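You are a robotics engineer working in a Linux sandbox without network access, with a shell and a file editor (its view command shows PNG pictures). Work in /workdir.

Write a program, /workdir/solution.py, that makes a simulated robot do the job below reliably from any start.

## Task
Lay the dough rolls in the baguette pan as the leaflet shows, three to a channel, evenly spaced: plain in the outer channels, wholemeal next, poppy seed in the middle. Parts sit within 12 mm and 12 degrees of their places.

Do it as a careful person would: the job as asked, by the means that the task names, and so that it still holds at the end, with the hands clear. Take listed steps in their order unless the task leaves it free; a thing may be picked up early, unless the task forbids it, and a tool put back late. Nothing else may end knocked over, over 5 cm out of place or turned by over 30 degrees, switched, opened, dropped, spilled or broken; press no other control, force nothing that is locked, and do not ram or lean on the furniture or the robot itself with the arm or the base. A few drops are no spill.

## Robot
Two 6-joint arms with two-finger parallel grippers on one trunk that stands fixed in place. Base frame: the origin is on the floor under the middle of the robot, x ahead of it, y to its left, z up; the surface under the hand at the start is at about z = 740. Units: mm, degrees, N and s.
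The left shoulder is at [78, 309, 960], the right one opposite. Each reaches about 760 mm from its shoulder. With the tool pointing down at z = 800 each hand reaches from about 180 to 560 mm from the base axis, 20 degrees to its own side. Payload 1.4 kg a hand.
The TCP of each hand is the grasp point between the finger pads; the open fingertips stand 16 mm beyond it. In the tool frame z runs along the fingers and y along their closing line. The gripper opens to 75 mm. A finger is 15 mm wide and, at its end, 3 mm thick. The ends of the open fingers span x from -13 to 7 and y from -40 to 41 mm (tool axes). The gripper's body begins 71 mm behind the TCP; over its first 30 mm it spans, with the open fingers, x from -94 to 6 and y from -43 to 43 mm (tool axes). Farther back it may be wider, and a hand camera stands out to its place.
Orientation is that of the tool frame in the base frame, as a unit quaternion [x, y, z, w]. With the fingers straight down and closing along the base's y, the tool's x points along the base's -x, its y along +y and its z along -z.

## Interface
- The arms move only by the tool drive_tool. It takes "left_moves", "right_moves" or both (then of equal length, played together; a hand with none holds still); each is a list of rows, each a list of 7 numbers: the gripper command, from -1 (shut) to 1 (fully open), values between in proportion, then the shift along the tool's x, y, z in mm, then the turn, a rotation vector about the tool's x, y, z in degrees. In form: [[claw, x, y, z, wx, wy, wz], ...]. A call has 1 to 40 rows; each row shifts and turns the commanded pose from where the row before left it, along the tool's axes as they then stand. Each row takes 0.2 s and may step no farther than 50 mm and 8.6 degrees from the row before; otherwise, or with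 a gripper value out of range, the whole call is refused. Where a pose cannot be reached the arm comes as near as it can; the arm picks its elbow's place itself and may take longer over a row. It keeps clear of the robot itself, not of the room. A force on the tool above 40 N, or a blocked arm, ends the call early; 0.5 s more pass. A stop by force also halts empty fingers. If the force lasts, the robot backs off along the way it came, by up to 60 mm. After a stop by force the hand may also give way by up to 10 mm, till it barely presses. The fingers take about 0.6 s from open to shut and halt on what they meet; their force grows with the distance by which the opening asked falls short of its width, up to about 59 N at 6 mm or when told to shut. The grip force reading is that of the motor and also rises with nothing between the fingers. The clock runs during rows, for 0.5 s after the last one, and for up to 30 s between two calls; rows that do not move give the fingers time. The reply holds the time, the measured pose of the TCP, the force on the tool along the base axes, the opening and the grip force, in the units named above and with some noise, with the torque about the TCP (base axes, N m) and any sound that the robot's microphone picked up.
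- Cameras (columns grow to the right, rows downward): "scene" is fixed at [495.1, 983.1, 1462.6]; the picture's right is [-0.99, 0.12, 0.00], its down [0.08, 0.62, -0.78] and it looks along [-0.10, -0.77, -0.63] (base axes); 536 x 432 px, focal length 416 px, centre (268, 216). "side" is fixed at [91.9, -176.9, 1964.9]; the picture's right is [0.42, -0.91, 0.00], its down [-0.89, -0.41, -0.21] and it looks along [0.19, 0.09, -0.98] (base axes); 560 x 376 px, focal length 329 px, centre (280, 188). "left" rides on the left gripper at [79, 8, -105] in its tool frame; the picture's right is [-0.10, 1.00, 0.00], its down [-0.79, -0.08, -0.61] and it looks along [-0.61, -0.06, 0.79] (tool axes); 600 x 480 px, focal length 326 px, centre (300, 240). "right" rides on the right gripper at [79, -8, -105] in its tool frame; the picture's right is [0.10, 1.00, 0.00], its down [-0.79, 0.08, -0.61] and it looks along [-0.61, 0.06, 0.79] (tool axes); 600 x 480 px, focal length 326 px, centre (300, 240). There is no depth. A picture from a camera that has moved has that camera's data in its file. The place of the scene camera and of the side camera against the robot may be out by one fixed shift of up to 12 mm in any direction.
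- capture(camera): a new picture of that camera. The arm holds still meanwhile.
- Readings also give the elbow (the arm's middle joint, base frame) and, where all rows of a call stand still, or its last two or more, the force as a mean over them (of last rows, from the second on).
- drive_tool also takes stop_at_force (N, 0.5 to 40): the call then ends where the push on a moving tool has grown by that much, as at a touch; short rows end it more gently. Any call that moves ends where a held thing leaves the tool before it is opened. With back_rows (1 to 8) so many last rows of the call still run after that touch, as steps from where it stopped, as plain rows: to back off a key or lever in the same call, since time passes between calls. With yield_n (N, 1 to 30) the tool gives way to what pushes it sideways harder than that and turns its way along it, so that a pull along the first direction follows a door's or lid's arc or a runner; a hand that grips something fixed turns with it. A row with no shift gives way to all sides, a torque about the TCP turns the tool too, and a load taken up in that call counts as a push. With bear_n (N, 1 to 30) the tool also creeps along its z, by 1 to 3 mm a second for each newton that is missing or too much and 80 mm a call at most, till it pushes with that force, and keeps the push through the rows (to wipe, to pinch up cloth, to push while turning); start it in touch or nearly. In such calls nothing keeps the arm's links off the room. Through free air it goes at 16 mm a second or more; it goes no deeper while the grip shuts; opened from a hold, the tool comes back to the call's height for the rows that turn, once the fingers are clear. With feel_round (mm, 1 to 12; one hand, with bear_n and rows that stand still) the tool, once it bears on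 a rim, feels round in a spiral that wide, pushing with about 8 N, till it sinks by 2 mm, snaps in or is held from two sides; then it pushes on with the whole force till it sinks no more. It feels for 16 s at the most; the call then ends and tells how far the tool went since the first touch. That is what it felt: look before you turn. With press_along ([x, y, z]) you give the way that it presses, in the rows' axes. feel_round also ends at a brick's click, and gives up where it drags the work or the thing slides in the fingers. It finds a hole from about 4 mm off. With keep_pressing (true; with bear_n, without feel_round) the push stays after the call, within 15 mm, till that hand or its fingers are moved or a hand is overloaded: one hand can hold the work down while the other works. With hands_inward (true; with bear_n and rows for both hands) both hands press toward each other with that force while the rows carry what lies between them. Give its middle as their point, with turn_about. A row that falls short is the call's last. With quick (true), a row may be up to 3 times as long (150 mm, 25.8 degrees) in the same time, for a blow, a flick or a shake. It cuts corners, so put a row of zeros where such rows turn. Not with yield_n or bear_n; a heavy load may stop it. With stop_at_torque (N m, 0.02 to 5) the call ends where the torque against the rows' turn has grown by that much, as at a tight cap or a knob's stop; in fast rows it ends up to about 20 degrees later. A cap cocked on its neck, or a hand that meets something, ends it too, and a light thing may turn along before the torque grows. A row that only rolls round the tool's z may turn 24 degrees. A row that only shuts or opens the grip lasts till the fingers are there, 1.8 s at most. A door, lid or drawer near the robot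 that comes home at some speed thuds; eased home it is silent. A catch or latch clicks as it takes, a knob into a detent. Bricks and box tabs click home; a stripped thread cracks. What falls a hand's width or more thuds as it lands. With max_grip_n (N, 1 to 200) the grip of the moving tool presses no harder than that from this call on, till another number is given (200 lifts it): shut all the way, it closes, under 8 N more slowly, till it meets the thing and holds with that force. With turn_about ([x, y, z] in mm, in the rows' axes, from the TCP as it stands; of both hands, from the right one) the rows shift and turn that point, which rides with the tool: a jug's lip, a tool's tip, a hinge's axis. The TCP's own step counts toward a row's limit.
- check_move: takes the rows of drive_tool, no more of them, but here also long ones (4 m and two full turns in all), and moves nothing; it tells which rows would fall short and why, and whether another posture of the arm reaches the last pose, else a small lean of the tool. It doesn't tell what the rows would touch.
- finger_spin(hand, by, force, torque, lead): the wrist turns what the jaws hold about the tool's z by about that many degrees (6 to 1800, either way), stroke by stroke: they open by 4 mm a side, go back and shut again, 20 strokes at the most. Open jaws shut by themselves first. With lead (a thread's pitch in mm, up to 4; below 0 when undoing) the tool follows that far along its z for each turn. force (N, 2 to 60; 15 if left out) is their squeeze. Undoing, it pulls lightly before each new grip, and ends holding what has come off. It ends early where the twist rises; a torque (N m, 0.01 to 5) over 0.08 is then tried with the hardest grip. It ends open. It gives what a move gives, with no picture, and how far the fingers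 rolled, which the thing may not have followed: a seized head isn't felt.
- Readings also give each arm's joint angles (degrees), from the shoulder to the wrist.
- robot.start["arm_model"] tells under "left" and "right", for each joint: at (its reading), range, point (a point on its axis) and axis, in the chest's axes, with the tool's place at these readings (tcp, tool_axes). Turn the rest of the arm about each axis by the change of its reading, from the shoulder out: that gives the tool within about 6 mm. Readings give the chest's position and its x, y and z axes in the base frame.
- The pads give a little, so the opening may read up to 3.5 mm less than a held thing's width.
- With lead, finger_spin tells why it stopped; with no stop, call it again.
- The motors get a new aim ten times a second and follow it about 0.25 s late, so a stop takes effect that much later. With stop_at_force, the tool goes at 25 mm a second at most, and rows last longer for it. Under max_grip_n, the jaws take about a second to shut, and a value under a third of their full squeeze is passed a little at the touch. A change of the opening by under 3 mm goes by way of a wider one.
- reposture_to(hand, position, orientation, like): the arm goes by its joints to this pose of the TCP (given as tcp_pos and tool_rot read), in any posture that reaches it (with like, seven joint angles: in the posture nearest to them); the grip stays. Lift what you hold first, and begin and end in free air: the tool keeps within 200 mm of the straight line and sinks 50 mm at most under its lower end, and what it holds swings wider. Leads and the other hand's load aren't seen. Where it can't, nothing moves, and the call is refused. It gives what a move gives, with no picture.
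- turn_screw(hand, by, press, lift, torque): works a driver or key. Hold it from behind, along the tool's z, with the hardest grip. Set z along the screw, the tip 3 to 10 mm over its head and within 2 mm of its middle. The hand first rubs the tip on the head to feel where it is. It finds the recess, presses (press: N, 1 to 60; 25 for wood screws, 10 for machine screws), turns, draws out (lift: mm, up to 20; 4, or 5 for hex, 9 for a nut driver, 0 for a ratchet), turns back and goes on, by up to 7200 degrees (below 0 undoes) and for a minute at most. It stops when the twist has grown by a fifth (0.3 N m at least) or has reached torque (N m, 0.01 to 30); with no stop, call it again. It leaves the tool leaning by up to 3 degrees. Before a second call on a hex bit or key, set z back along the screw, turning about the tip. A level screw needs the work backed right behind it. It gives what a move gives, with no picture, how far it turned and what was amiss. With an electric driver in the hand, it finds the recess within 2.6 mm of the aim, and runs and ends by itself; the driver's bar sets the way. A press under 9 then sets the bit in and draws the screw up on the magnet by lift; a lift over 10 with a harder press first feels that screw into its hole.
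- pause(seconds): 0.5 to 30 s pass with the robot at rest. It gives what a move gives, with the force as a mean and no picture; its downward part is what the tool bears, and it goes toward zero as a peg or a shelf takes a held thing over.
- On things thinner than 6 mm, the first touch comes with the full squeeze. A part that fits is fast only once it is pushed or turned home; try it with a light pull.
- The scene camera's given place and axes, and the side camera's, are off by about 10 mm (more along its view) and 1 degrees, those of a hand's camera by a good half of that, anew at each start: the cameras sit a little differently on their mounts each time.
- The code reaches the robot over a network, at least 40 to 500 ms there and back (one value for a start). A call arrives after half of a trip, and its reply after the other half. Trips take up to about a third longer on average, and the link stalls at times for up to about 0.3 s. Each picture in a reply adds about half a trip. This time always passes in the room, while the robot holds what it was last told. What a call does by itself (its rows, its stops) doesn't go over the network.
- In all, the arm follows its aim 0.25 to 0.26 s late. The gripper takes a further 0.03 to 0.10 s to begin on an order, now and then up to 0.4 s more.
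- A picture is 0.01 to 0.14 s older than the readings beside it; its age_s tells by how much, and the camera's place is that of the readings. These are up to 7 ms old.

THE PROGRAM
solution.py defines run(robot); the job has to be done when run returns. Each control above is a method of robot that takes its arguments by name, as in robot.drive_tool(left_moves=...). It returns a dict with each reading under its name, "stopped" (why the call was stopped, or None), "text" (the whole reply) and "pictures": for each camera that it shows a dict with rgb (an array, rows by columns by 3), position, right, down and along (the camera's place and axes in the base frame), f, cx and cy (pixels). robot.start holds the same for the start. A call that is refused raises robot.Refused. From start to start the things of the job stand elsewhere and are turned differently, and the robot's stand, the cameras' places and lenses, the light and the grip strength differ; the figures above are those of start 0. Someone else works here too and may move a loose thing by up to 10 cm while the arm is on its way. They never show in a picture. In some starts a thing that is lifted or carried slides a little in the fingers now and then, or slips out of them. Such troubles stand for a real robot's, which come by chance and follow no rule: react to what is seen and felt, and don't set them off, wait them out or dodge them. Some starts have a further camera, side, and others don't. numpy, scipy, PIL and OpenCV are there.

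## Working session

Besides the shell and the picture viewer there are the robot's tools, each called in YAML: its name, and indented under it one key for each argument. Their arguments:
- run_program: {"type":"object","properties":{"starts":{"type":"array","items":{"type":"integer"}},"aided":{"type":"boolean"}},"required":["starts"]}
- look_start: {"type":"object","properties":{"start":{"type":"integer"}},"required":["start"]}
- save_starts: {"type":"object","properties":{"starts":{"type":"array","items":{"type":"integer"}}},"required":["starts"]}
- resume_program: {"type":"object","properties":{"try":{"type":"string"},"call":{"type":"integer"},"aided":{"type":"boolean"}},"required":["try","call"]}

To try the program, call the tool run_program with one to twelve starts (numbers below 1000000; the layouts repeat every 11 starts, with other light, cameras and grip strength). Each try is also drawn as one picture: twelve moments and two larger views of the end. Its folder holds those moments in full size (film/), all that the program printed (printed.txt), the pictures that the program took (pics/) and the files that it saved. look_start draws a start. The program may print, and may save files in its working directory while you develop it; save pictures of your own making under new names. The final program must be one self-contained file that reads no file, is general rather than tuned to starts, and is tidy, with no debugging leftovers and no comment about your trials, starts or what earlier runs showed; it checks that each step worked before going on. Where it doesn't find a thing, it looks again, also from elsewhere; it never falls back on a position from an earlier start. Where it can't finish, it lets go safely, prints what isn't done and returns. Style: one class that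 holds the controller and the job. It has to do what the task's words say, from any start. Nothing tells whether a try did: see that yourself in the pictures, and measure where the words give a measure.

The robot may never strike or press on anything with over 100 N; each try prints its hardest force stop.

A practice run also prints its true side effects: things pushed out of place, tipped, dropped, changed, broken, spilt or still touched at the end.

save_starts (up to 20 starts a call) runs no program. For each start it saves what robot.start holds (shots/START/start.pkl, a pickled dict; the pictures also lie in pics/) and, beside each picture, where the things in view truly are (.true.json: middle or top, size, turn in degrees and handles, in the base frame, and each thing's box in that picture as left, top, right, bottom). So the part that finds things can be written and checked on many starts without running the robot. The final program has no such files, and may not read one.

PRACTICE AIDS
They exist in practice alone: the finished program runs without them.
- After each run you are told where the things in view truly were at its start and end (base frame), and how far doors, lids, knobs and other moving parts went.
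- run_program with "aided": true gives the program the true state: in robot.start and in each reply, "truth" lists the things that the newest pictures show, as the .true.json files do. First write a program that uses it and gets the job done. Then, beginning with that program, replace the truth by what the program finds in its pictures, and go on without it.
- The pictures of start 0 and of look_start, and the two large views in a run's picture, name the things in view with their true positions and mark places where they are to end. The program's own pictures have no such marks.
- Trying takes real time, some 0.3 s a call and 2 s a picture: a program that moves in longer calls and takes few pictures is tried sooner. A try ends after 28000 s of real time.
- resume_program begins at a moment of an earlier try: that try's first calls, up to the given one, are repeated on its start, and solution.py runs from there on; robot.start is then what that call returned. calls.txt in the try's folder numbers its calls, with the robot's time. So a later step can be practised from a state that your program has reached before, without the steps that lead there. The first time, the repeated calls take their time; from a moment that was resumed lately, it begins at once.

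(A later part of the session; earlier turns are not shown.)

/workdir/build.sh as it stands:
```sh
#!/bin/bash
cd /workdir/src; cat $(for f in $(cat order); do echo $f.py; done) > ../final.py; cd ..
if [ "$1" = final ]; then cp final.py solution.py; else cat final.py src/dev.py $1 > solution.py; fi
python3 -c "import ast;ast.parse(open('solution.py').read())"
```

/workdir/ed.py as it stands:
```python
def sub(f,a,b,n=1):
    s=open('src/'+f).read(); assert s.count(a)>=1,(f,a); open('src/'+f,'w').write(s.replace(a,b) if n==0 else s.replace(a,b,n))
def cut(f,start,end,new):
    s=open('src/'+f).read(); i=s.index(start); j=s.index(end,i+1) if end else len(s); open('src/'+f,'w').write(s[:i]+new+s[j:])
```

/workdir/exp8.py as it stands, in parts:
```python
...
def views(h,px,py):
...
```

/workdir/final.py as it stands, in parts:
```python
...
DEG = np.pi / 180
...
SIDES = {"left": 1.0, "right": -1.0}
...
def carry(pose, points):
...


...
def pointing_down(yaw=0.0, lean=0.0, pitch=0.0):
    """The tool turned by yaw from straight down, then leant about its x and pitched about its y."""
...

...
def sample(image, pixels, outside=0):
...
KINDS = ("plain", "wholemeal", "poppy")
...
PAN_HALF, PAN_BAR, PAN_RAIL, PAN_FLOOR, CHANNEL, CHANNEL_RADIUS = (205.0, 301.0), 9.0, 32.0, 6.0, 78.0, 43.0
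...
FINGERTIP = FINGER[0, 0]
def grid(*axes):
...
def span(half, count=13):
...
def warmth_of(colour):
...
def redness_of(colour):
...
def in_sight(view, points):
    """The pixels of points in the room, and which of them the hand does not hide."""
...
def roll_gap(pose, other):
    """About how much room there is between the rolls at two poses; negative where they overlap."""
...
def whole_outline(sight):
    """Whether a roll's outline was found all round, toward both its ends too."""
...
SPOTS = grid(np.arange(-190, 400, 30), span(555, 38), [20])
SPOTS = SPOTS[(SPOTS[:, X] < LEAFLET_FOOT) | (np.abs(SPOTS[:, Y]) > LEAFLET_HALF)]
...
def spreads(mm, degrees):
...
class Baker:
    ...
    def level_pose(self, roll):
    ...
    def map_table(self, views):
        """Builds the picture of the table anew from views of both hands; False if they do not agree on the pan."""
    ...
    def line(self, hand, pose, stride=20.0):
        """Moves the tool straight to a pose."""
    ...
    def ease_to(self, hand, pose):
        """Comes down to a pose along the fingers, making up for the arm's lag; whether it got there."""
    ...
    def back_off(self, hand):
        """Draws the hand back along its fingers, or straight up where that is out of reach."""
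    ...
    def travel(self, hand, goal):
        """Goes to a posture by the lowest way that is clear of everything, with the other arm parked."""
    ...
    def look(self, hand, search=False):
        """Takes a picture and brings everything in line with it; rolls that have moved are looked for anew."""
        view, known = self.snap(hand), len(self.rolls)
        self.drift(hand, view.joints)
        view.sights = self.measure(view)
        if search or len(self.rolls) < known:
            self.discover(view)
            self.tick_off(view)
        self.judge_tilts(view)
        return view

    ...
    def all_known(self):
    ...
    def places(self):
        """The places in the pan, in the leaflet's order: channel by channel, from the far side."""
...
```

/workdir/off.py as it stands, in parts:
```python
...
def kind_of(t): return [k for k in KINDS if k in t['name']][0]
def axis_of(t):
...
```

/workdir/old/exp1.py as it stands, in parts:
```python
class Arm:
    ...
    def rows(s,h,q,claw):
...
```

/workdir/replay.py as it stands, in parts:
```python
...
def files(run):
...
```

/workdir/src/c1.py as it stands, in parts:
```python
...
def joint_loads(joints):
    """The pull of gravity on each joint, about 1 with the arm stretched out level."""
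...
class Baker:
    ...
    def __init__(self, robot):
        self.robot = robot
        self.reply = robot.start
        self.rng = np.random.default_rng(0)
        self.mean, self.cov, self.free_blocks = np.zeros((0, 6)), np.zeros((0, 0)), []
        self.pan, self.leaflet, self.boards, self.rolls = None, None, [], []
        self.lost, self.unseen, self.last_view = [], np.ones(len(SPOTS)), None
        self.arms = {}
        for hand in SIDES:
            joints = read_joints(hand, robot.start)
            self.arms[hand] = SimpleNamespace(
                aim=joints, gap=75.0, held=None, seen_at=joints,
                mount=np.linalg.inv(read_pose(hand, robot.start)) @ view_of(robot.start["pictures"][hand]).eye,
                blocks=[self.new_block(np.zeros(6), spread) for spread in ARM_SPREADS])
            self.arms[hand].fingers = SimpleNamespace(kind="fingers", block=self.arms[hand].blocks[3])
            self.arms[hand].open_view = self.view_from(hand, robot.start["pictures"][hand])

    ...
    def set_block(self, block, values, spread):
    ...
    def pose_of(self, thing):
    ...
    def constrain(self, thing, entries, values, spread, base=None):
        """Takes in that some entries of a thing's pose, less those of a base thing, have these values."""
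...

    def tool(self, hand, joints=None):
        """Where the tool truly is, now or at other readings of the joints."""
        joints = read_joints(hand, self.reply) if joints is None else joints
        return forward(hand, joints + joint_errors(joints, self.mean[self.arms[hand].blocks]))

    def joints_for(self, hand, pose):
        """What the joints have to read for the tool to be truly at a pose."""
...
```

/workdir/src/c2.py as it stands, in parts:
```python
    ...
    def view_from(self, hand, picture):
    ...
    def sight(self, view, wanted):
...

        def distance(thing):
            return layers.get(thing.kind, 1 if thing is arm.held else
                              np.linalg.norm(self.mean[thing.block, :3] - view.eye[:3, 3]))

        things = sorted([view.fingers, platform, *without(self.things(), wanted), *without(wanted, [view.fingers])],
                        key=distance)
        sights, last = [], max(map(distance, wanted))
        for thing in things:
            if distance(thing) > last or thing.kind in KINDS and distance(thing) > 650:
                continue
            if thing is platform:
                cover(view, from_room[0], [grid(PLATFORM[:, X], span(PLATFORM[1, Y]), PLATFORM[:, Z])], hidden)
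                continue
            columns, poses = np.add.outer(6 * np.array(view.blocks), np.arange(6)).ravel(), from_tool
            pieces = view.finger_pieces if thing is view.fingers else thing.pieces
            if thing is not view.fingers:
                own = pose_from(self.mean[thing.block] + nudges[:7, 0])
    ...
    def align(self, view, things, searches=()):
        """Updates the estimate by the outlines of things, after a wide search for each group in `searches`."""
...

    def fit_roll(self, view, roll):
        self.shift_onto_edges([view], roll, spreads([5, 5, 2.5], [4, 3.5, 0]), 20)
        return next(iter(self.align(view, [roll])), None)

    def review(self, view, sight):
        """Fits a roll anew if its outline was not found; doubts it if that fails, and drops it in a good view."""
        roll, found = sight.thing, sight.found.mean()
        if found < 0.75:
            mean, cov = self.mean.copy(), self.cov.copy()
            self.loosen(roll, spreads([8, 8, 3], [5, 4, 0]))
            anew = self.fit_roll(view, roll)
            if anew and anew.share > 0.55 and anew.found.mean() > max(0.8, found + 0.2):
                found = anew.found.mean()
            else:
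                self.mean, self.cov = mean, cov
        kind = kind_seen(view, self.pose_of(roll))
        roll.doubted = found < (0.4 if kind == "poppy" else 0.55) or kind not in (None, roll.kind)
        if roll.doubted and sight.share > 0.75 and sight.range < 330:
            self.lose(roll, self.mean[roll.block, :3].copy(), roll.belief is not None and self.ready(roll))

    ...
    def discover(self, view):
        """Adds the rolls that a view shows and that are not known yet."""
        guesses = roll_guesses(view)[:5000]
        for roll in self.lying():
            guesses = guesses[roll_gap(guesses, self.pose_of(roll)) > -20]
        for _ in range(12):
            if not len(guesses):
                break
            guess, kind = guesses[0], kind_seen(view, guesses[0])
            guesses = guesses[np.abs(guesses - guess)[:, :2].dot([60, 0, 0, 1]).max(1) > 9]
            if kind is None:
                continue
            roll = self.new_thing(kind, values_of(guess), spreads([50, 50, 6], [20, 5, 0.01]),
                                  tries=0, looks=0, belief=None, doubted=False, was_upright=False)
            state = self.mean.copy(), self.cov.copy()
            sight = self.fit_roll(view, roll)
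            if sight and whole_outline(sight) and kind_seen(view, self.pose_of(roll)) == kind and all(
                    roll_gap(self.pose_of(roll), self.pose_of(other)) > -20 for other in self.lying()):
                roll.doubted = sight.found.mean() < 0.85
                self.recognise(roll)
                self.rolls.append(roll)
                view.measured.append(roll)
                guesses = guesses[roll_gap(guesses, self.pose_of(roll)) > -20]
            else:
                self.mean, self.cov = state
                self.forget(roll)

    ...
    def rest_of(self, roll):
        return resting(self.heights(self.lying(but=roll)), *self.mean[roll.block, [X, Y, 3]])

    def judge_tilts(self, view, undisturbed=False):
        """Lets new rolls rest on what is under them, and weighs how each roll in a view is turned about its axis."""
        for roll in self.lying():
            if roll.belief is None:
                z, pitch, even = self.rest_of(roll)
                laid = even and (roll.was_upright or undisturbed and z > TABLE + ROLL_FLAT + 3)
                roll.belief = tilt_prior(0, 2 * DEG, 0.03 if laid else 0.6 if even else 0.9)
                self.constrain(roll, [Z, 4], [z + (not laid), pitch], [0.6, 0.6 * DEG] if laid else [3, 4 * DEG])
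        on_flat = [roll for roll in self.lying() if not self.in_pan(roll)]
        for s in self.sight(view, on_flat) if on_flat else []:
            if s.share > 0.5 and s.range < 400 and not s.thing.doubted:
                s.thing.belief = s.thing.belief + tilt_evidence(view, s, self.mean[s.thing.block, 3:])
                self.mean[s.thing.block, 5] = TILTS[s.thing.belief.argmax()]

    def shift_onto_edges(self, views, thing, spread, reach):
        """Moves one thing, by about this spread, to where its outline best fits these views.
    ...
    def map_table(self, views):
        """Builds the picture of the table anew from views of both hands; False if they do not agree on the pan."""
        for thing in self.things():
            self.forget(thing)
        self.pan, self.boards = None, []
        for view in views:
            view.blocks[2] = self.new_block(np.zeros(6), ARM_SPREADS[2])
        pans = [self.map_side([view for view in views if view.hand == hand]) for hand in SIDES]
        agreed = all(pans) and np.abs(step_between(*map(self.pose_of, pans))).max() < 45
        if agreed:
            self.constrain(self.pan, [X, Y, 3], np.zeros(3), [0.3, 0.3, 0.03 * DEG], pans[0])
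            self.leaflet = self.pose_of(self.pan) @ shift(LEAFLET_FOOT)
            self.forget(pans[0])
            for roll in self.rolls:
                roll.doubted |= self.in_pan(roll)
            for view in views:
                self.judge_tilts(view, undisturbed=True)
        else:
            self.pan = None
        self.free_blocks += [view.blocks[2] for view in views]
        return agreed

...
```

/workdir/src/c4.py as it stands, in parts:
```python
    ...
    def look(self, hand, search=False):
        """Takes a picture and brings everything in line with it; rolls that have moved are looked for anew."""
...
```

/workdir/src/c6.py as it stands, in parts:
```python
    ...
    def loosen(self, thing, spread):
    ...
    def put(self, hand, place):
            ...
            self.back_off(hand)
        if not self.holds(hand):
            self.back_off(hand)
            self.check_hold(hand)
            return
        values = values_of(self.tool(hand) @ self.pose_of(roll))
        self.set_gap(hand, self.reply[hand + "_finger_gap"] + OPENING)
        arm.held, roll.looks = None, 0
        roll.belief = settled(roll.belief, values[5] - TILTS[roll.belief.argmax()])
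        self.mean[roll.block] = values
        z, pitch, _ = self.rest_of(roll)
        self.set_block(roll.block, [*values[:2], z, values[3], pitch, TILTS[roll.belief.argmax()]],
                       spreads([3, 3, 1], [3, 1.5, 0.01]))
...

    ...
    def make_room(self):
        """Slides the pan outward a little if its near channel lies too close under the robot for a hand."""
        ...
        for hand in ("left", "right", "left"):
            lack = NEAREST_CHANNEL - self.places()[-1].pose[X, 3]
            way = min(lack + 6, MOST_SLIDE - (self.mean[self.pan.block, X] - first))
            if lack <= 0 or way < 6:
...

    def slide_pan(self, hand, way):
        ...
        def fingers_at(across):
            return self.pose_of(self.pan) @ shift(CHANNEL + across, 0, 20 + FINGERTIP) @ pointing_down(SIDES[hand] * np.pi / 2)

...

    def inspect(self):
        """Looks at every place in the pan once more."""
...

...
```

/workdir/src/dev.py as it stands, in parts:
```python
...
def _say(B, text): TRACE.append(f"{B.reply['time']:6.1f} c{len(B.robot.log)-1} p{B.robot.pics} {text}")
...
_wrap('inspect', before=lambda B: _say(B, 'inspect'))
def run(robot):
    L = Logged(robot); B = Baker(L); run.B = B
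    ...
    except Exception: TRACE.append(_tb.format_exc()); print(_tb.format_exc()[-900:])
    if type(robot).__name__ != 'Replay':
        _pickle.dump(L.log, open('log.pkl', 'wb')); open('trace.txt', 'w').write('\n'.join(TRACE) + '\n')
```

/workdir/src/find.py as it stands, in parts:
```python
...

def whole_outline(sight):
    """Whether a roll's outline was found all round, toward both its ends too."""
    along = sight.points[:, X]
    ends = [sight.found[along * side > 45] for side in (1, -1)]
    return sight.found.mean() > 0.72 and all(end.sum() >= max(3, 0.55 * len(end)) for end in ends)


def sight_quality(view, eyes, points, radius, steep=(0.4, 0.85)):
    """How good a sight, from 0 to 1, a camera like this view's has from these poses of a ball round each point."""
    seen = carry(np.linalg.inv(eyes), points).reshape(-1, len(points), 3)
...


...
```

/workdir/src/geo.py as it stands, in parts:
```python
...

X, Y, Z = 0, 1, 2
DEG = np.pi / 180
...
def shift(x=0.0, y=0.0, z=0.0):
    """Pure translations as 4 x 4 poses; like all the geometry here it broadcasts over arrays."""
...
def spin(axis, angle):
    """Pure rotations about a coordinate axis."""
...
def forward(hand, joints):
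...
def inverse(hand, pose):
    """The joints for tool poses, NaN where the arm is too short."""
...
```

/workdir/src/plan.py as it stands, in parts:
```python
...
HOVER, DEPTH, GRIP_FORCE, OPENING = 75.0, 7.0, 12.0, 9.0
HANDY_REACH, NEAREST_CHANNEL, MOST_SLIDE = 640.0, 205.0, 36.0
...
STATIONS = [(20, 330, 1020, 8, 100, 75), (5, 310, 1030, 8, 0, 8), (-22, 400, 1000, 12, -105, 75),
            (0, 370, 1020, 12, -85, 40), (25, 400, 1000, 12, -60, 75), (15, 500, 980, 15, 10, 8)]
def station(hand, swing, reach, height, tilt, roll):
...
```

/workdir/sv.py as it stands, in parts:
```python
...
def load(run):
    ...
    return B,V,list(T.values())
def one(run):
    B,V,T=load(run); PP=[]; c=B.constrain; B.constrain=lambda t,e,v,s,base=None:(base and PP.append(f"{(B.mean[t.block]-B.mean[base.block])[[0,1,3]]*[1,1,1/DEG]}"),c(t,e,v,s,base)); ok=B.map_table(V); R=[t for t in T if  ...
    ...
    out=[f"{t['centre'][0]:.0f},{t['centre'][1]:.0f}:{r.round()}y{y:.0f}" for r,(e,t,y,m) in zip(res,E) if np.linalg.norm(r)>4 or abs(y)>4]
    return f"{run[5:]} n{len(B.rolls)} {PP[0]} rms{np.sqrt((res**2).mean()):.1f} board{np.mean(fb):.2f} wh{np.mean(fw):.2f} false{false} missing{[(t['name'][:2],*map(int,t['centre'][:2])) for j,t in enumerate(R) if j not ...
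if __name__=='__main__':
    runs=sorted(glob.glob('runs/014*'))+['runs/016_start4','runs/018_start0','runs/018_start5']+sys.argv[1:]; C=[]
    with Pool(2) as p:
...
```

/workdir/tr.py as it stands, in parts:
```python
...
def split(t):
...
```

```bash
cd /workdir && cp -r src old/src5 && python3 - <<'EOF'
from ed import *
cut('c2.py','    def fit_roll(','    def review(','''    def fit_roll(self, view, roll):
        """Fits a roll to a view; if its outline is only partly found, also as slim as it looks lying on its side."""
        start, fits = (self.mean, self.cov), []
        _, y, z, _ = np.linalg.inv(self.level_pose(roll)) @ view.eye[:, 3]
        for tilt, handicap in ((self.mean[roll.block, 5], 0), (np.arctan2(-y, z) + np.pi / 2, 0.08)):
            self.mean, self.cov = (values.copy() for values in start)
            self.mean[roll.block, 5] = tilt
            self.shift_onto_edges([view], roll, spreads([5, 5, 2.5], [4, 3.5, 0]), 20)
            sight = next(iter(self.align(view, [roll])), None)
            fits.append((sight.found.mean() - handicap if sight else 0, sight, self.mean, self.cov))
            if not 0.4 < fits[-1][0] < 0.85:
                break
        _, sight, self.mean, self.cov = max(fits, key=lambda fit: fit[0])
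        return sight

''')
sub('c2.py','''                found = anew.found.mean()
''','''                found = anew.found.mean()
                if roll.belief is not None and abs(self.mean[roll.block, 5] - mean[roll.block, 5]) > DEG:
                    roll.belief = np.maximum(roll.belief, roll.belief.max() - 3)
''')
sub('c3.py','if search or len(self.rolls) < known:','if search or len(self.rolls) < known or not self.all_known():')
sub('c6.py','pointing_down(SIDES[hand] * np.pi / 2)','pointing_down(-SIDES[hand] * np.pi / 2)') if 'pointing_down(SIDES' in open('src/c6.py').read() else print('not in c6')
EOF
grep -n "def \(make_room\|slide_pan\|look\|constrain\|start_over\|grips_on\|pick\|put\)" src/*.py
```

```text
src/c1.py:84:    def constrain(self, thing, entries, values, spread, base=None):
src/c2.py:301:    def start_over(self, views, things):
src/c4.py:23:    def look(self, hand, search=False):
src/c4.py:40:    def look_from_best(self, merit_of, hands=SIDES, search=False):
src/c5.py:27:    def grips_on(self, hand, roll, heights):
src/c6.py:7:    def pick(self, plan):
src/c6.py:87:    def put(self, hand, place):
src/c6.py:122:    def make_room(self):
src/c6.py:132:    def slide_pan(self, hand, way):Traceback (most recent call last):
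  File "<stdin>", line 23, in <module>
  File "/workdir/ed.py", line 2, in sub
    s=open('src/'+f).read(); assert s.count(a)>=1,(f,a); open('src/'+f,'w').write(s.replace(a,b) if n==0 else s.replace(a,b,n))
                                    ^^^^^^^^^^^^^
AssertionError: ('c3.py', 'if search or len(self.rolls) < known:')
```

```bash
cd /workdir && python3 - <<'EOF'
from ed import *
sub('c4.py','if search or len(self.rolls) < known:','if search or len(self.rolls) < known or not self.all_known():')
cut('c6.py','    def make_room(','    def inspect(','''    def make_room(self):
        """Slides the pan outward a little if its near channel lies too close under the robot for a hand."""
        first = self.mean[self.pan.block, X]
        for hand in ("left", "right", "left"):
            poses = np.array([place.pose for place in self.places()[-3:]]) @ pointing_down()
            read = [forward(name, self.joints_for(name, pose @ spin(Z, turn)))[X, 3]
                    for name, pose in zip(SIDES, poses) for turn in (0, np.pi)]
            lack = NEAREST_CHANNEL - np.nanmean(read + [poses[-1, X, 3]])
            way = min(lack + 6, MOST_SLIDE - (self.mean[self.pan.block, X] - first))
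            if lack <= 0 or way < 6:
                return
            self.slide_pan(hand, way)

    def slide_pan(self, hand, way):
        """Sets the shut fingers into a channel, draws the pan along by its flank and measures where it has got to."""
        def fingers_at(across):
            return (self.pose_of(self.pan) @ shift(CHANNEL + across, 0, 20 + FINGERTIP)
                    @ pointing_down(-SIDES[hand] * np.pi / 2))

        self.arms[hand].gap = 0.0
        if not self.travel(hand, self.joints_for(hand, fingers_at(8) @ shift(z=-HOVER))):
            return
        self.look(hand)
        start, flank = fingers_at(8), fingers_at(29)
        if self.ease_to(hand, start):
            self.line(hand, fingers_at(33 + way), 4)
            moved = max((self.tool(hand) - flank)[X, 3], 0)
            self.line(hand, shift(moved) @ start, 8)
            self.mean[self.pan.block, X] += moved
            self.loosen(self.pan, spreads([7, 3, 0], [1, 0, 0]))
        self.back_off(hand)
        for name, (*posture, gap) in product(SIDES, STATIONS[1:3]):
            self.arms[name].gap = gap
            self.travel(name, inverse(name, station(name, *posture)))
            self.look(name)

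''')
cut('c6.py','            poses = np.array([place.pose for place in self.places()[-3:]])','            way = min(','''            lack = NEAREST_CHANNEL - self.places()[-1].pose[X, 3]
''')
cut('c1.py','    def constrain(','    def tool(','''    def observe(self, rows, values, spread):
        """Takes in that these linear functions of the state have about these values."""
        gain = self.cov @ rows.T @ np.linalg.inv(rows @ self.cov @ rows.T + np.diag(np.square(spread)))
        self.mean = self.mean + (gain @ (values - rows @ self.mean.ravel())).reshape(-1, 6)
        self.cov = self.cov - gain @ rows @ self.cov

    def entries(self, block, entries=range(6)):
        return np.eye(self.mean.size)[6 * block + np.array(entries)]

    def trust_readings(self, hand):
        """Takes in that an arm's errors turn its tool by degrees but shift it by only some millimetres."""
        joints, (offset, flex, *_) = inverse(hand, station(hand, 0, 320, 850, 0, 0)), self.arms[hand].blocks
        effects = (forward(hand, joints + np.eye(6) * 1e-4) - forward(hand, joints))[:, :3, 3].T / 1e-4
        self.observe(effects @ self.entries(offset) + effects * joint_loads(joints) @ self.entries(flex), 0, [5, 7, 7])

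''')
sub('c2.py','self.constrain(roll, [Z, 4], [z + (not laid), pitch], [0.6, 0.6 * DEG] if laid else [3, 4 * DEG])',
'''self.observe(self.entries(roll.block, [Z, PITCH]), [z + (not laid), pitch],
                             [0.6, 0.6 * DEG] if laid else [3, 4 * DEG])''')
sub('c2.py','self.constrain(self.pan, [X, Y, 3], np.zeros(3), [0.3, 0.3, 0.03 * DEG], pans[0])',
'''left, right = (self.entries(pan.block, [X, Y, YAW]) for pan in pans)
            self.observe(left - right, 0, [0.3, 0.3, 0.03 * DEG])''')
sub('geo.py','X, Y, Z = 0, 1, 2','X, Y, Z, YAW, PITCH, TILT = range(6)')
sub('c2.py','''        for thing in things:
            self.set_block(thing.block, self.mean[thing.block], spreads([12''','''        self.trust_readings(views[0].hand)
        for thing in things:
            self.set_block(thing.block, self.mean[thing.block], spreads([12''')
sub('c1.py','''            self.arms[hand].open_view =''','''            self.trust_readings(hand)
            self.arms[hand].open_view =''')
import re,glob
for f in glob.glob('src/c*.py'):
    s=open(f).read(); s=s.replace('.block, 5]','.block, TILT]').replace('[X, Y, 3]]','[X, Y, YAW]]').replace('.block, 3:]','.block, YAW:]').replace('values[5]','values[TILT]').replace('values[3]','values[YAW]'); open(f,'w').write(s)
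EOF
sed -i 's/PP=\[\]; c=B.constrain; B.constrain=.*; ok=B.map_table(V)/PP=[]; c=B.observe; B.observe=lambda r,v,s:(len(s)==3 and s[0]==.3 and PP.append(f"{(r@B.mean.ravel())*[1,1,1\/DEG]}"),c(r,v,s)); ok=B.map_table(V)/; s/rms{np.sqrt/gauge{np.linalg.lstsq(A,b,rcond=None)[0]@np.array([[1,0,0],[0,1,0],[0,.4,.0573]])} rms{np.sqrt/' sv.py; time python3 sv.py runs/019_start6 runs/019_start3 2>&1 | cut -c1-260
```

```text
014_start0 n14 [-7.3  0.1 -0.1] gauge[-0.8  1.3  0.2] rms0.5 board0.92 wh0.98 false[] missing[('wh', 727, 319)] off[]
014_start1 n14 [-10.3   1.8   0.7] gauge[0.9 3.4 0.7] rms0.7 board0.91 wh0.97 false[('pl', array([ 484., -126.]))] missing[('po', 753, 596), ('wh', 726, -346)] off[]
014_start10 n16 [ 8.1  1.9 -0.6] gauge[-1.9 -2.9 -0.3] rms3.6 board0.95 wh0.98 false[('pl', array([411., -52.])), ('pl', array([ 506., -277.]))] missing[('po', 763, 244)] off['767,439:[-11.  -4.]y4', '774,-457:[-11.  -5.]y2']
014_start2 n17 [-4.7 -1.8 -0.8] gauge[ 1.3 -0.5  0. ] rms0.8 board0.62 wh1.00 false[('pl', array([557., 243.])), ('pl', array([408.,  94.]))] missing[] off[]
014_start3 n14 [-13.6  -4.3   0.3] gauge[-0.1  1.6  0.4] rms1.3 board0.85 wh0.96 false[] missing[('pl', 159, 507)] off['683,465:[ 1. -4.]y-1']
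014_start5 n15 [-5.6 -0.5 -0. ] gauge[-0.   1.4  0.2] rms1.0 board0.85 wh0.98 false[] missing[] off['742,440:[2. 4.]y3']
014_start6 n13 [-4.9  1.6 -1.4] gauge[0.3 1.8 0.4] rms2.7 board0.84 wh0.98 false[] missing[('po', 756, 384), ('wh', 200, -530)] off['709,-418:[-12.   3.]y6']
014_start8 n20 [21.9 -2.8 -0.8] gauge[ 0.5  1.9 -0.1] rms1.8 board0.85 wh0.99 false[('pl', array([345., 305.])), ('pl', array([425., 126.])), ('pl', array([561.,  34.])), ('pl', array([607., 201.])), ('pl', array([ 425., -136.]))] missing[] off['763,471:[-2.  
014_start9 n15 [21.4  1.7 -1.1] gauge[-1.6 -0.1 -0.7] rms5.4 board0.62 wh0.87 false[('pl', array([384., 189.]))] missing[('po', 716, 366)] off['509,440:[-4. -0.]y-1', '692,491:[-4. -1.]y-1', '225,-433:[24. 10.]y0', '555,-404:[-4. -1.]y-1', '649,-324:[-7. -3.]y
016_start4 n15 [ 7.4 -2.4 -0.7] gauge[-4.5 -4.2 -0.7] rms1.9 board0.96 wh0.94 false[] missing[] off['676,-319:[-9.  5.]y1']
018_start0 n15 [-5.7  0.  -0.3] gauge[0.9 0.1 0.4] rms4.5 board0.92 wh0.87 false[] missing[('wh', 727, 319)] off['654,-407:[-4.  2.]y0', '460,-433:[ 15. -18.]y3']
018_start5 n16 [ 1.9  0.9 -0.4] gauge[ 0.1 -0.7  0.1] rms3.0 board0.85 wh0.96 false[('pl', array([379., 220.]))] missing[] off['742,440:[ -2. -15.]y-1']
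019_start6 n13 [-4.6  0.9 -1.1] gauge[1.5 0.4 0.6] rms0.9 board0.82 wh0.99 false[('pl', array([ 557., -186.]))] missing[('po', 756, 384), ('wh', 200, -530), ('wh', 709, -418)] off[]
019_start3 n15 [-0.2  1.7 -0.8] gauge[0.9 1.8 0.2] rms2.0 board0.87 wh0.89 false[('pl', array([383.,  57.]))] missing[('pl', 159, 507)] off['683,465:[6. 3.]y-1', '675,-294:[-6. -3.]y-1']
real	2m2.936s
user	3m53.997s
sys	0m5.504s
```

```bash
cd /workdir && cat > sv7.py <<'EOF'
exec(open('sv.py').read().split("def one(")[0])
def one(run):
    B,V,T=load(run); R=[t for t in T if 'roll' in t['name']]; out=[]; f=B.fit_roll
    def fit(view,roll):
        new=not any(roll is r for r in B.rolls); s=f(view,roll)
        if new and s and s.found.mean()>.6:
            m=B.mean[roll.block]; t=min(R,key=lambda t:np.linalg.norm(axis_of(t)-m[:3])); d=np.linalg.norm(axis_of(t)-m[:3])
            pixels, visible = in_sight(view, carry(B.pose_of(roll), grid(span(52, 53), span(6, 7), [0])).reshape(53, 7, 3)); rings = sample(view.rgb, pixels)[visible.all(1)]
            c=np.median(rings,axis=(0,1)) if len(rings) else np.zeros(3)
            out.append((run[5:],roll.kind,d<35 and kind_of(t)==roll.kind,d,whole_outline(s),s.found.mean(),np.median(s.strengths),np.abs(s.misses).mean(),m[5]!=0 and abs(m[5])>.1,s.share,s.range,warmth_of(c),redness_of(c),c.mean(),m[0],m[1],t['tilt'],view.rgb.mean()))
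        return s
    B.fit_roll=fit; B.map_table(V); return out
if __name__=='__main__':
    runs=sorted(glob.glob('runs/014*'))+['runs/016_start4','runs/018_start0','runs/018_start5','runs/019_start6','runs/019_start3']
    with Pool(2) as p: O=sum(p.map(one,runs),[])
    pickle.dump(O,open('fits.pkl','wb'))
EOF
python3 sv7.py; python3 - <<'EOF'
import pickle,numpy as np
O=pickle.load(open('/workdir/fits.pkl','rb'))
def p(o): print(o[0],o[1][:2],'T' if o[2] else 'F',f'd{o[3]:.0f} whole{int(o[4])} f{o[5]:.2f} st{o[6]:.2f} miss{o[7]:.2f} alt{int(o[8])} sh{o[9]:.2f} r{o[10]:.0f} w{o[11]:.3f} red{o[12]:.3f} L{o[13]:.0f}/{o[17]:.0f} at {o[14]:.0f},{o[15]:.0f} T{o[16]}')
for o in O:
    if o[4] and (not o[2] or o[8]): p(o)
for k in ('plain','wholemeal','poppy'):
    A=np.array([[o[5],o[6],o[7],o[11],o[12],o[13]/o[17]] for o in O if o[2] and o[4] and o[1]==k]); print(k,len(A)); print(np.percentile(A,[0,5,50,95,100],axis=0).T.round(3))
EOF
```

```text
014_start1 pl F d208 whole1 f0.84 st0.82 miss0.80 alt1 sh1.00 r469 w0.055 red-0.070 L148/110 at 486,-137 T1
014_start10 wh T d24 whole1 f0.88 st1.63 miss0.56 alt1 sh1.00 r440 w0.141 red0.070 L80/98 at 744,435 T31
014_start10 pl F d414 whole1 f0.88 st1.05 miss0.84 alt1 sh0.86 r483 w0.060 red-0.030 L98/102 at 419,-45 T1
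014_start10 pl F d191 whole1 f0.74 st1.20 miss0.83 alt1 sh0.92 r438 w0.066 red-0.043 L99/102 at 497,-274 T1
014_start2 pl F d229 whole1 f0.80 st1.12 miss0.89 alt1 sh0.87 r481 w0.037 red-0.004 L189/103 at 555,230 T31
014_start2 pl F d416 whole1 f0.73 st1.49 miss1.08 alt1 sh0.82 r334 w-0.010 red-0.010 L104/98 at 404,94 T1
014_start3 wh T d13 whole1 f0.96 st1.40 miss0.63 alt1 sh0.93 r414 w0.143 red0.048 L94/106 at 679,472 T1
014_start3 wh T d11 whole1 f0.88 st1.30 miss0.76 alt1 sh0.90 r411 w0.104 red0.047 L90/111 at 674,-301 T3
014_start5 wh T d16 whole1 f0.83 st1.12 miss0.69 alt1 sh1.00 r474 w0.160 red0.051 L78/74 at 726,438 T31
014_start6 wh T d32 whole1 f0.85 st1.66 miss1.00 alt1 sh1.00 r399 w0.150 red0.077 L79/105 at 679,-408 T143
014_start8 pl F d191 whole1 f0.73 st0.85 miss1.20 alt0 sh1.00 r431 w0.084 red-0.080 L104/105 at 344,310 T1
014_start8 pl F d375 whole1 f0.82 st0.85 miss1.05 alt1 sh1.00 r442 w0.075 red-0.062 L114/121 at 413,132 T1
014_start8 pl F d424 whole1 f0.87 st1.64 miss0.66 alt1 sh0.83 r393 w-0.034 red-0.023 L159/115 at 554,49 T1
014_start8 pl F d435 whole1 f0.75 st1.58 miss1.04 alt1 sh0.84 r353 w0.065 red-0.106 L100/115 at 429,75 T1
014_start8 pl F d310 whole1 f0.84 st0.75 miss0.70 alt1 sh0.97 r427 w0.010 red-0.007 L127/118 at 612,200 T31
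014_start8 pl F d229 whole1 f0.74 st1.22 miss0.92 alt1 sh1.00 r428 w0.064 red-0.069 L126/115 at 404,-133 T1
014_start9 pl F d257 whole1 f0.74 st0.96 miss1.16 alt0 sh1.00 r411 w0.080 red-0.067 L89/104 at 379,186 T1
018_start5 pl F d214 whole1 f0.72 st0.74 miss1.27 alt0 sh1.00 r478 w0.086 red-0.094 L111/94 at 383,215 T1
018_start5 wh T d22 whole1 f0.86 st1.03 miss0.74 alt1 sh0.90 r468 w0.157 red0.052 L79/74 at 728,424 T31
019_start6 wh F d19 whole1 f1.00 st1.75 miss0.20 alt0 sh1.00 r414 w0.078 red-0.073 L125/83 at 504,-452 T1
019_start6 pl F d286 whole1 f0.90 st1.52 miss0.66 alt1 sh0.91 r489 w0.034 red-0.026 L214/103 at 535,-186 T1
019_start3 pl F d388 whole1 f0.85 st1.47 miss0.94 alt1 sh0.87 r476 w0.032 red-0.014 L63/97 at 393,51 T31
019_start3 wh T d12 whole1 f0.83 st1.25 miss0.69 alt1 sh1.00 r408 w0.088 red0.036 L95/115 at 668,-299 T3
plain 84
[[ 0.889  0.966  1.     1.     1.   ]
 [ 1.482  1.612  2.168  2.4    2.559]
 [ 0.056  0.066  0.135  0.315  0.407]
 [ 0.028  0.036  0.05   0.072  0.082]
 [-0.103 -0.077 -0.06  -0.043 -0.034]
 [ 1.209  1.403  1.894  2.199  2.279]]
wholemeal 88
[[ 0.727  0.775  1.     1.     1.   ]
 [ 1.027  1.29   2.219  2.485  2.733]
 [ 0.076  0.116  0.231  0.957  1.078]
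 [ 0.088  0.11   0.181  0.208  0.234]
 [-0.052 -0.027  0.015  0.065  0.083]
 [ 0.507  0.748  1.061  1.388  1.506]]
poppy 37
[[ 0.897  0.905  1.     1.     1.   ]
 [ 1.557  1.603  2.173  2.468  2.48 ]
 [ 0.098  0.112  0.174  0.429  0.542]
 [ 0.015  0.016  0.033  0.061  0.067]
 [-0.061 -0.054 -0.04  -0.021  0.013]
 [ 0.735  0.832  1.231  1.498  1.619]]
```

```bash
cd /workdir && python3 - <<'EOF'
from ed import *
cut('find.py','def whole_outline(','def sight_quality(','''def whole_outline(sight):
    """Whether a roll's outline was found all round; a plain one has to fit well, as the pan's ridges look alike."""
    if sight.thing.kind == "plain" and (sight.found.mean() < 0.88 or np.abs(sight.misses).mean() > 240 / sight.range):
        return False
    ends = [sight.found[sight.points[:, X] * side > 45] for side in (1, -1)]
    return sight.found.mean() > 0.72 and all(end.sum() >= max(3, 0.55 * len(end)) for end in ends)


''')
EOF
cat > sv8.py <<'EOF'
exec(open('sv.py').read().split("def one(")[0])
run='runs/'+sys.argv[1]; P=np.array([*map(float,sys.argv[2:4])]); B,V,T=load(run)
def near(): return [f"{r.kind[:2]}{B.mean[r.block]*[1,1,1,1/DEG,1/DEG,1/DEG]}{'?'*int(r.doubted)}" for r in B.rolls if np.linalg.norm(B.mean[r.block,:2]-P)<60]
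for name in ('measure','discover','start_over'):
    def w(name=name,f=getattr(B,name)):
        def g(v,*a):
            r=f(v,*a)
            if name=='start_over' or v.hand==('left' if P[1]>0 else 'right'):
                s=[f'{s.found.mean():.2f}/{s.share:.2f}/{s.range:.0f}' for s in r or [] if s.thing.kind in KINDS and np.linalg.norm(B.mean[s.thing.block,:2]-P)<60] if name=='measure' else ''
                print(name,[i for i,x in enumerate(V) if x is v],near(),s)
            return r
        setattr(B,name,g)
    w()
B.map_table(V); print([t for t in T if np.linalg.norm(t['centre'][:2]-P)<60])
EOF
python3 sv8.py 014_start9 225 -433 & python3 sv8.py 018_start0 460 -433 > o2.txt; wait; cat o2.txt
```

```text
start_over [] [] 
measure [6] [] []
discover [6] ['wh[ 236.3 -435.6  760.3   89.8    1.3    0. ]'] 
measure [7] ['wh[ 233.8 -435.   760.9   91.5    0.9    0. ]'] []
discover [7] ['wh[ 234.3 -436.   761.    91.5    1.     0. ]'] 
measure [8] ['wh[ 228.4 -435.4  761.8   92.1    0.6    0. ]'] ['1.00/0.42/531']
discover [8] ['wh[ 228.4 -435.4  761.8   92.1    0.6    0. ]'] 
measure [9] ['pl[ 283.9 -429.9  761.8   91.8   -0.     0. ]', 'wh[ 226.4 -433.8  762.3   91.5    0.5    0. ]'] ['1.00/1.00/432', '0.93/1.00/450']
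discover [9] ['pl[ 284.1 -429.9  761.9   91.8   -0.     0. ]', 'wh[ 226.7 -433.8  762.3   91.5    0.5    0. ]'] 
measure [10] ['pl[ 278.2 -429.   762.7   91.1   -0.     0. ]', 'wh[ 220.5 -431.9  763.    90.7    0.1    0. ]'] ['1.00/0.56/343', '0.95/0.38/365']
discover [10] ['pl[ 278.2 -429.   762.7   91.1   -0.     0. ]', 'wh[ 220.5 -431.9  763.    90.7    0.1    0. ]'] 
measure [11] ['pl[ 276.8 -429.   763.    90.8    0.     0. ]', 'wh[ 219.  -431.6  763.4   90.4    0.2    0. ]'] []
discover [11] ['pl[ 276.8 -429.   763.    90.8    0.     0. ]', 'wh[ 219.  -431.6  763.4   90.4    0.2    0. ]'] 
measure [6] ['pl[ 276.7 -429.1  763.    90.8   -0.     0. ]', 'wh[ 218.9 -431.7  763.4   90.4    0.2    0. ]'] []
measure [7] ['pl[ 277.  -429.3  762.8   90.8   -0.     0. ]', 'wh[ 219.1 -431.9  763.    90.4    0.2    0. ]'] []
measure [8] ['pl[ 276.4 -429.2  763.5   90.9   -0.1    0. ]', 'wh[ 218.6 -431.9  763.8   90.4    0.1    0. ]'] []
measure [9] ['pl[ 276.3 -429.7  763.8   90.9   -0.     0. ]', 'wh[ 218.5 -432.4  764.1   90.4    0.1    0. ]'] []
measure [10] ['pl[ 276.3 -429.9  763.9   90.9    0.     0. ]', 'wh[ 218.5 -432.6  764.2   90.4    0.2    0. ]'] []
measure [11] ['pl[ 276.4 -430.   763.9   90.9    0.1    0. ]', 'wh[ 218.6 -432.7  764.2   90.4    0.2    0. ]'] []
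measure [6] ['pl[ 283.9 -433.   765.5   91.3    0.2   -0. ]', 'wh[ 226.4 -436.7  765.1   91.     0.7   -0. ]'] ['1.00/0.75/366', '0.50/0.95/385']
measure [7] ['pl[ 283.  -433.1  764.7   91.4   -0.3    0. ]', 'wh[ 225.8 -437.   765.4   91.     0.5   -0. ]'] ['1.00/0.49/364']
measure [8] ['pl[ 281.8 -432.9  764.9   91.5   -0.3    0. ]', 'wh[ 224.5 -436.9  765.5   91.2    0.5    0. ]'] ['1.00/0.42/530']
measure [9] ['pl[ 281.7 -433.   764.8   91.5    0.2    0. ]', 'wh[ 224.2 -436.6  765.2   91.1    0.4    0. ]'] ['1.00/1.00/431', '0.93/1.00/450']
measure [10] ['pl[ 280.1 -432.3  765.    91.4    0.2    0. ]', 'wh[ 222.4 -435.7  765.1   90.8    0.     0. ]'] ['1.00/0.56/343', '0.95/0.38/365']
measure [11] ['pl[ 279.4 -431.8  765.2   91.3    0.2    0. ]', 'wh[ 221.7 -435.1  765.2   90.7    0.1    0. ]'] []
start_over [] ['pl[ 279.4 -431.8  765.2   91.3    0.2    0. ]', 'wh[ 221.7 -435.1  765.2   90.7    0.1    0. ]'] 
[{'name': 'wholemeal dough roll', 'centre': [225.0, -433.0, 767.0], 'size': [160.0, 34.0, 30.0], 'yaw': -90.0, 'tilt': 1, 'foot_top_z': [752.0, 782.0]}, {'name': 'plain dough roll', 'centre': [284.0, -431.0, 767.0], 'size': [160.0, 34.0, 30.0], 'yaw': -90.0, 'tilt': 1, 'foot_top_z': [752.0, 782.0]}]
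start_over [] [] 
measure [6] [] []
discover [6] ['po[ 405.3 -427.9  760.5   86.4   -0.     0. ]', 'wh[ 464.5 -423.4  760.2   87.6    1.1   -0. ]'] 
measure [7] ['po[ 405.2 -429.2  761.2   86.    -0.1   -0. ]', 'wh[ 464.5 -424.9  760.3   87.4    0.8   -0. ]'] ['1.00/1.00/395', '1.00/1.00/422']
discover [7] ['po[ 405.2 -429.2  761.2   86.    -0.1   -0. ]', 'wh[ 464.5 -424.9  760.3   87.4    0.8   -0. ]'] 
measure [8] ['po[ 404.6 -432.3  760.9   84.9    0.1   -0. ]', 'wh[ 463.8 -429.2  760.5   86.6    0.6   -0. ]'] ['1.00/0.94/512', '0.93/0.88/514']
discover [8] ['po[ 404.6 -432.3  760.9   84.9    0.1   -0. ]', 'wh[ 463.8 -429.2  760.5   86.6    0.6   -0. ]'] 
measure [9] ['po[ 403.  -433.3  760.7   84.5    0.    -0. ]', 'wh[ 462.3 -430.8  760.2   86.3    0.3   -0. ]'] ['1.00/0.52/422', '1.00/1.00/426']
discover [9] ['po[ 403.3 -433.4  760.8   84.5    0.    -0. ]', 'wh[ 462.5 -430.9  760.4   86.3    0.3   -0. ]'] 
measure [10] ['pl[ 519.4 -440.5  760.5   87.9   -0.1    0. ]', 'po[ 401.9 -434.4  760.8   84.4    0.1   -0. ]', 'wh[ 461.1 -432.1  760.1   86.1    0.3   -0. ]'] ['1.00/0.64/325', '1.00/0.69/332', '1.00/0.82/351']
discover [10] ['pl[ 519.4 -440.3  760.4   87.9   -0.1    0. ]', 'po[ 401.9 -434.2  760.7   84.4    0.    -0. ]', 'wh[ 461.2 -431.9  760.    86.1    0.3   -0. ]', 'wh[ 481.2 -444.   761.6   87.9    0.3    0. ]?'] 
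measure [11] ['po[ 402.2 -434.3  760.7   84.4    0.    -0. ]', 'wh[ 461.4 -431.9  759.9   86.2    0.3   -0. ]', 'wh[ 481.6 -443.8  761.5   88.1    0.3    0. ]?'] ['0.41/0.45/287']
discover [11] ['po[ 402.2 -434.3  760.7   84.4    0.    -0. ]', 'wh[ 461.4 -431.9  759.9   86.2    0.3   -0. ]', 'wh[ 481.6 -443.8  761.5   88.1    0.3    0. ]?'] 
measure [6] ['pl[ 519.3 -439.5  760.7   88.    -0.1    0. ]', 'po[ 401.8 -433.6  761.1   84.5   -0.    -0. ]', 'wh[ 461.  -431.2  760.4   86.2    0.3   -0. ]', 'wh[ 481.6 -443.9  760.3   87.9    0.5    0. ]?'] ['0.44/0.55/391']
measure [7] ['pl[ 519.  -439.1  761.2   88.    -0.2    0. ]', 'po[ 401.6 -433.1  761.6   84.4   -0.1   -0. ]', 'wh[ 460.8 -430.7  760.9   86.2    0.2   -0. ]', 'wh[ 481.4 -444.6  760.7   87.8   -0.1    0. ]?'] ['0.50/0.54/437']
measure [8] ['pl[ 519.  -439.   761.9   88.    -0.4    0. ]', 'po[ 401.7 -433.   762.1   84.4   -0.2   -0. ]', 'wh[ 460.9 -430.6  761.4   86.2    0.1    0. ]', 'wh[ 481.5 -444.4  761.2   87.8   -0.     0. ]?'] ['0.71/0.44/528']
measure [9] ['pl[ 519.1 -439.   762.1   88.    -0.3    0. ]', 'po[ 401.7 -432.9  762.3   84.4   -0.2   -0. ]', 'wh[ 460.9 -430.5  761.7   86.2    0.1    0. ]', 'wh[ 481.5 -444.3  761.3   87.7    0.2    0. ]?'] ['0.45/0.52/437']
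measure [10] ['pl[ 519.1 -439.   762.1   88.    -0.3    0. ]', 'po[ 401.7 -432.9  762.3   84.4   -0.2   -0. ]', 'wh[ 460.9 -430.6  761.7   86.2    0.1    0. ]', 'wh[ 481.6 -444.3  761.3   87.7    0.2    0. ]?'] []
measure [11] ['pl[ 519.1 -439.   762.1   88.    -0.3    0. ]', 'po[ 401.7 -433.   762.3   84.4   -0.2   -0. ]', 'wh[ 460.9 -430.6  761.7   86.2    0.1    0. ]', 'wh[ 481.6 -444.4  761.3   87.7    0.2    0. ]?'] []
measure [6] ['pl[ 518.8 -438.5  765.4   88.1    0.1   -0. ]', 'po[ 401.9 -432.8  765.    84.5    0.3    0. ]', 'wh[ 460.9 -430.2  764.8   86.     1.1   -0. ]', 'wh[ 479.9 -449.9  765.2   87.9    0.1    0. ]?'] ['1.00/1.00/371', '1.00/1.00/386', '0.47/0.56/388', '1.00/0.66/406']
measure [7] ['pl[ 518.9 -438.7  765.2   88.2    0.3   -0. ]', 'po[ 401.9 -433.1  764.9   84.6    0.3   -0. ]', 'wh[ 461.  -430.5  764.7   86.2    0.8   -0. ]', 'wh[ 479.6 -450.2  766.2   87.9    0.3    0. ]?'] ['1.00/1.00/395', '1.00/1.00/422', '0.50/0.54/436', '1.00/0.44/457']
measure [8] ['pl[ 519.3 -439.   765.3   88.1    0.3    0. ]', 'po[ 402.2 -433.2  765.1   84.5    0.3   -0. ]', 'wh[ 461.2 -430.8  764.9   86.3    0.5    0. ]', 'wh[ 480.  -450.3  766.3   87.9    0.3    0. ]?'] ['1.00/0.88/512', '0.93/0.88/515', '1.00/0.75/531']
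measure [9] ['pl[ 519.4 -439.1  765.5   88.     0.3    0. ]', 'po[ 402.3 -433.2  765.1   84.5    0.3   -0. ]', 'wh[ 461.3 -430.8  764.9   86.3    0.4    0. ]', 'wh[ 480.4 -450.3  765.8   87.6    0.6    0. ]?'] ['1.00/0.52/421', '1.00/1.00/425', '0.45/0.52/439', '0.93/0.67/442']
measure [10] ['pl[ 519.5 -439.4  765.5   88.1    0.4    0. ]', 'po[ 402.4 -433.7  765.2   84.6    0.3   -0. ]', 'wh[ 461.5 -431.2  764.9   86.4    0.4    0. ]', 'wh[ 480.9 -450.5  765.6   87.9    0.5   -0. ]'] ['1.00/0.64/324', '1.00/0.69/331', '0.61/0.47/341', '1.00/0.54/350']
measure [11] ['po[ 402.7 -433.9  765.2   84.6    0.3   -0. ]', 'wh[ 461.8 -431.4  764.9   86.5    0.5    0. ]', 'wh[ 481.5 -450.7  765.2   88.1    0.5   -0. ]?'] ['0.41/0.46/289']
start_over [] ['po[ 402.7 -433.9  765.2   84.6    0.3   -0. ]', 'wh[ 461.8 -431.4  764.9   86.5    0.5    0. ]', 'wh[ 481.5 -450.7  765.2   88.1    0.5   -0. ]?'] 
[{'name': 'poppy seed dough roll', 'centre': [401.0, -435.0, 767.0], 'size': [160.0, 34.0, 30.0], 'yaw': -96.0, 'tilt': 1, 'foot_top_z': [752.0, 782.0]}, {'name': 'wholemeal dough roll', 'centre': [460.0, -433.0, 767.0], 'size': [160.0, 34.0, 30.0], 'yaw': -94.0, 'tilt': 1, 'foot_top_z': [752.0, 782.0]}, {'name': 'plain dough roll', 'centre': [518.0, -442.0, 767.0], 'size': [160.0, 34.0, 30.0], 'yaw': -92.0, 'tilt': 1, 'foot_top_z': [752.0, 782.0]}]
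```

```bash
cd /workdir && python3 - <<'EOF'
from ed import *
sub('c2.py','roll_gap(self.pose_of(roll), self.pose_of(other)) > -20 for other','roll_gap(self.pose_of(roll), self.pose_of(other)) > -9 for other')
# dev: table of placements against the truth
s=open('src/dev.py').read()
s=s.replace("def run(robot):","""def _table(B):
    out = []; pan = getattr(B.robot, 'true_pan', None)
    for place in B.places():
        R = [r for r in B.rolls if np.linalg.norm((B.pose_of(r) - place.pose)[:2, 3]) < 40]
        if R: out.append(f"{place.number}:{(B.pose_of(R[0]) - place.pose)[:2, 3]}")
    _say(B, 'estimated offsets ' + ' '.join(out))
def run(robot):""")
s=s.replace("    if type(robot).__name__","    if B.pan: _table(B)\n    if type(robot).__name__")
open('src/dev.py','w').write(s)
EOF
./build.sh; cat > d2.py <<'EOF'
"""d2.py RUN calls.. : discover on captures with the present code, state from the survey"""
exec(open('sv.py').read().split("def one(")[0])
run='runs/'+sys.argv[1]; B,V,T=load(run); B.map_table(V); L=pickle.load(open(run+'/log.pkl','rb')); F=files(run); B.unseen=np.ones(len(SPOTS))
for c in map(int,sys.argv[2:]):
    h=L[c][1]['camera']; B.reply=[l[2] for l in L[:c] if 'left_tcp_pos' in l[2]][-1]
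    B.snap=lambda hand:B.view_from(h,dict(L[c][2]['pictures'][h],rgb=cv2.imread(F[c])[...,::-1].copy()))
    old=list(B.rolls); t0=time.time(); v=B.look(h,True)
    print(c,len(B.rolls),f'{time.time()-t0:.1f}s',[(r.kind,B.mean[r.block]*[1,1,1,1/DEG,1/DEG,1/DEG],r.doubted) for r in B.rolls if not any(r is o for o in old) or B.mean[r.block,0]>700])
EOF
python3 d2.py 019_start6 33 41 49 51
```

```text
33 14 1.0s [('poppy', array([750.9, 386.1, 759.9, 142.6,  -4. ,  50.4]), np.False_)]
41 14 0.9s [('poppy', array([751.7, 387.5, 758.7, 144.2,  -5.4,  88. ]), False)]
49 14 0.7s [('poppy', array([751.5, 388.1, 757.7, 144.8,  -6.3,  88. ]), False)]
51 14 0.6s [('poppy', array([751.2, 388.3, 757.6, 144.7,  -6.3,  64. ]), False)]
```

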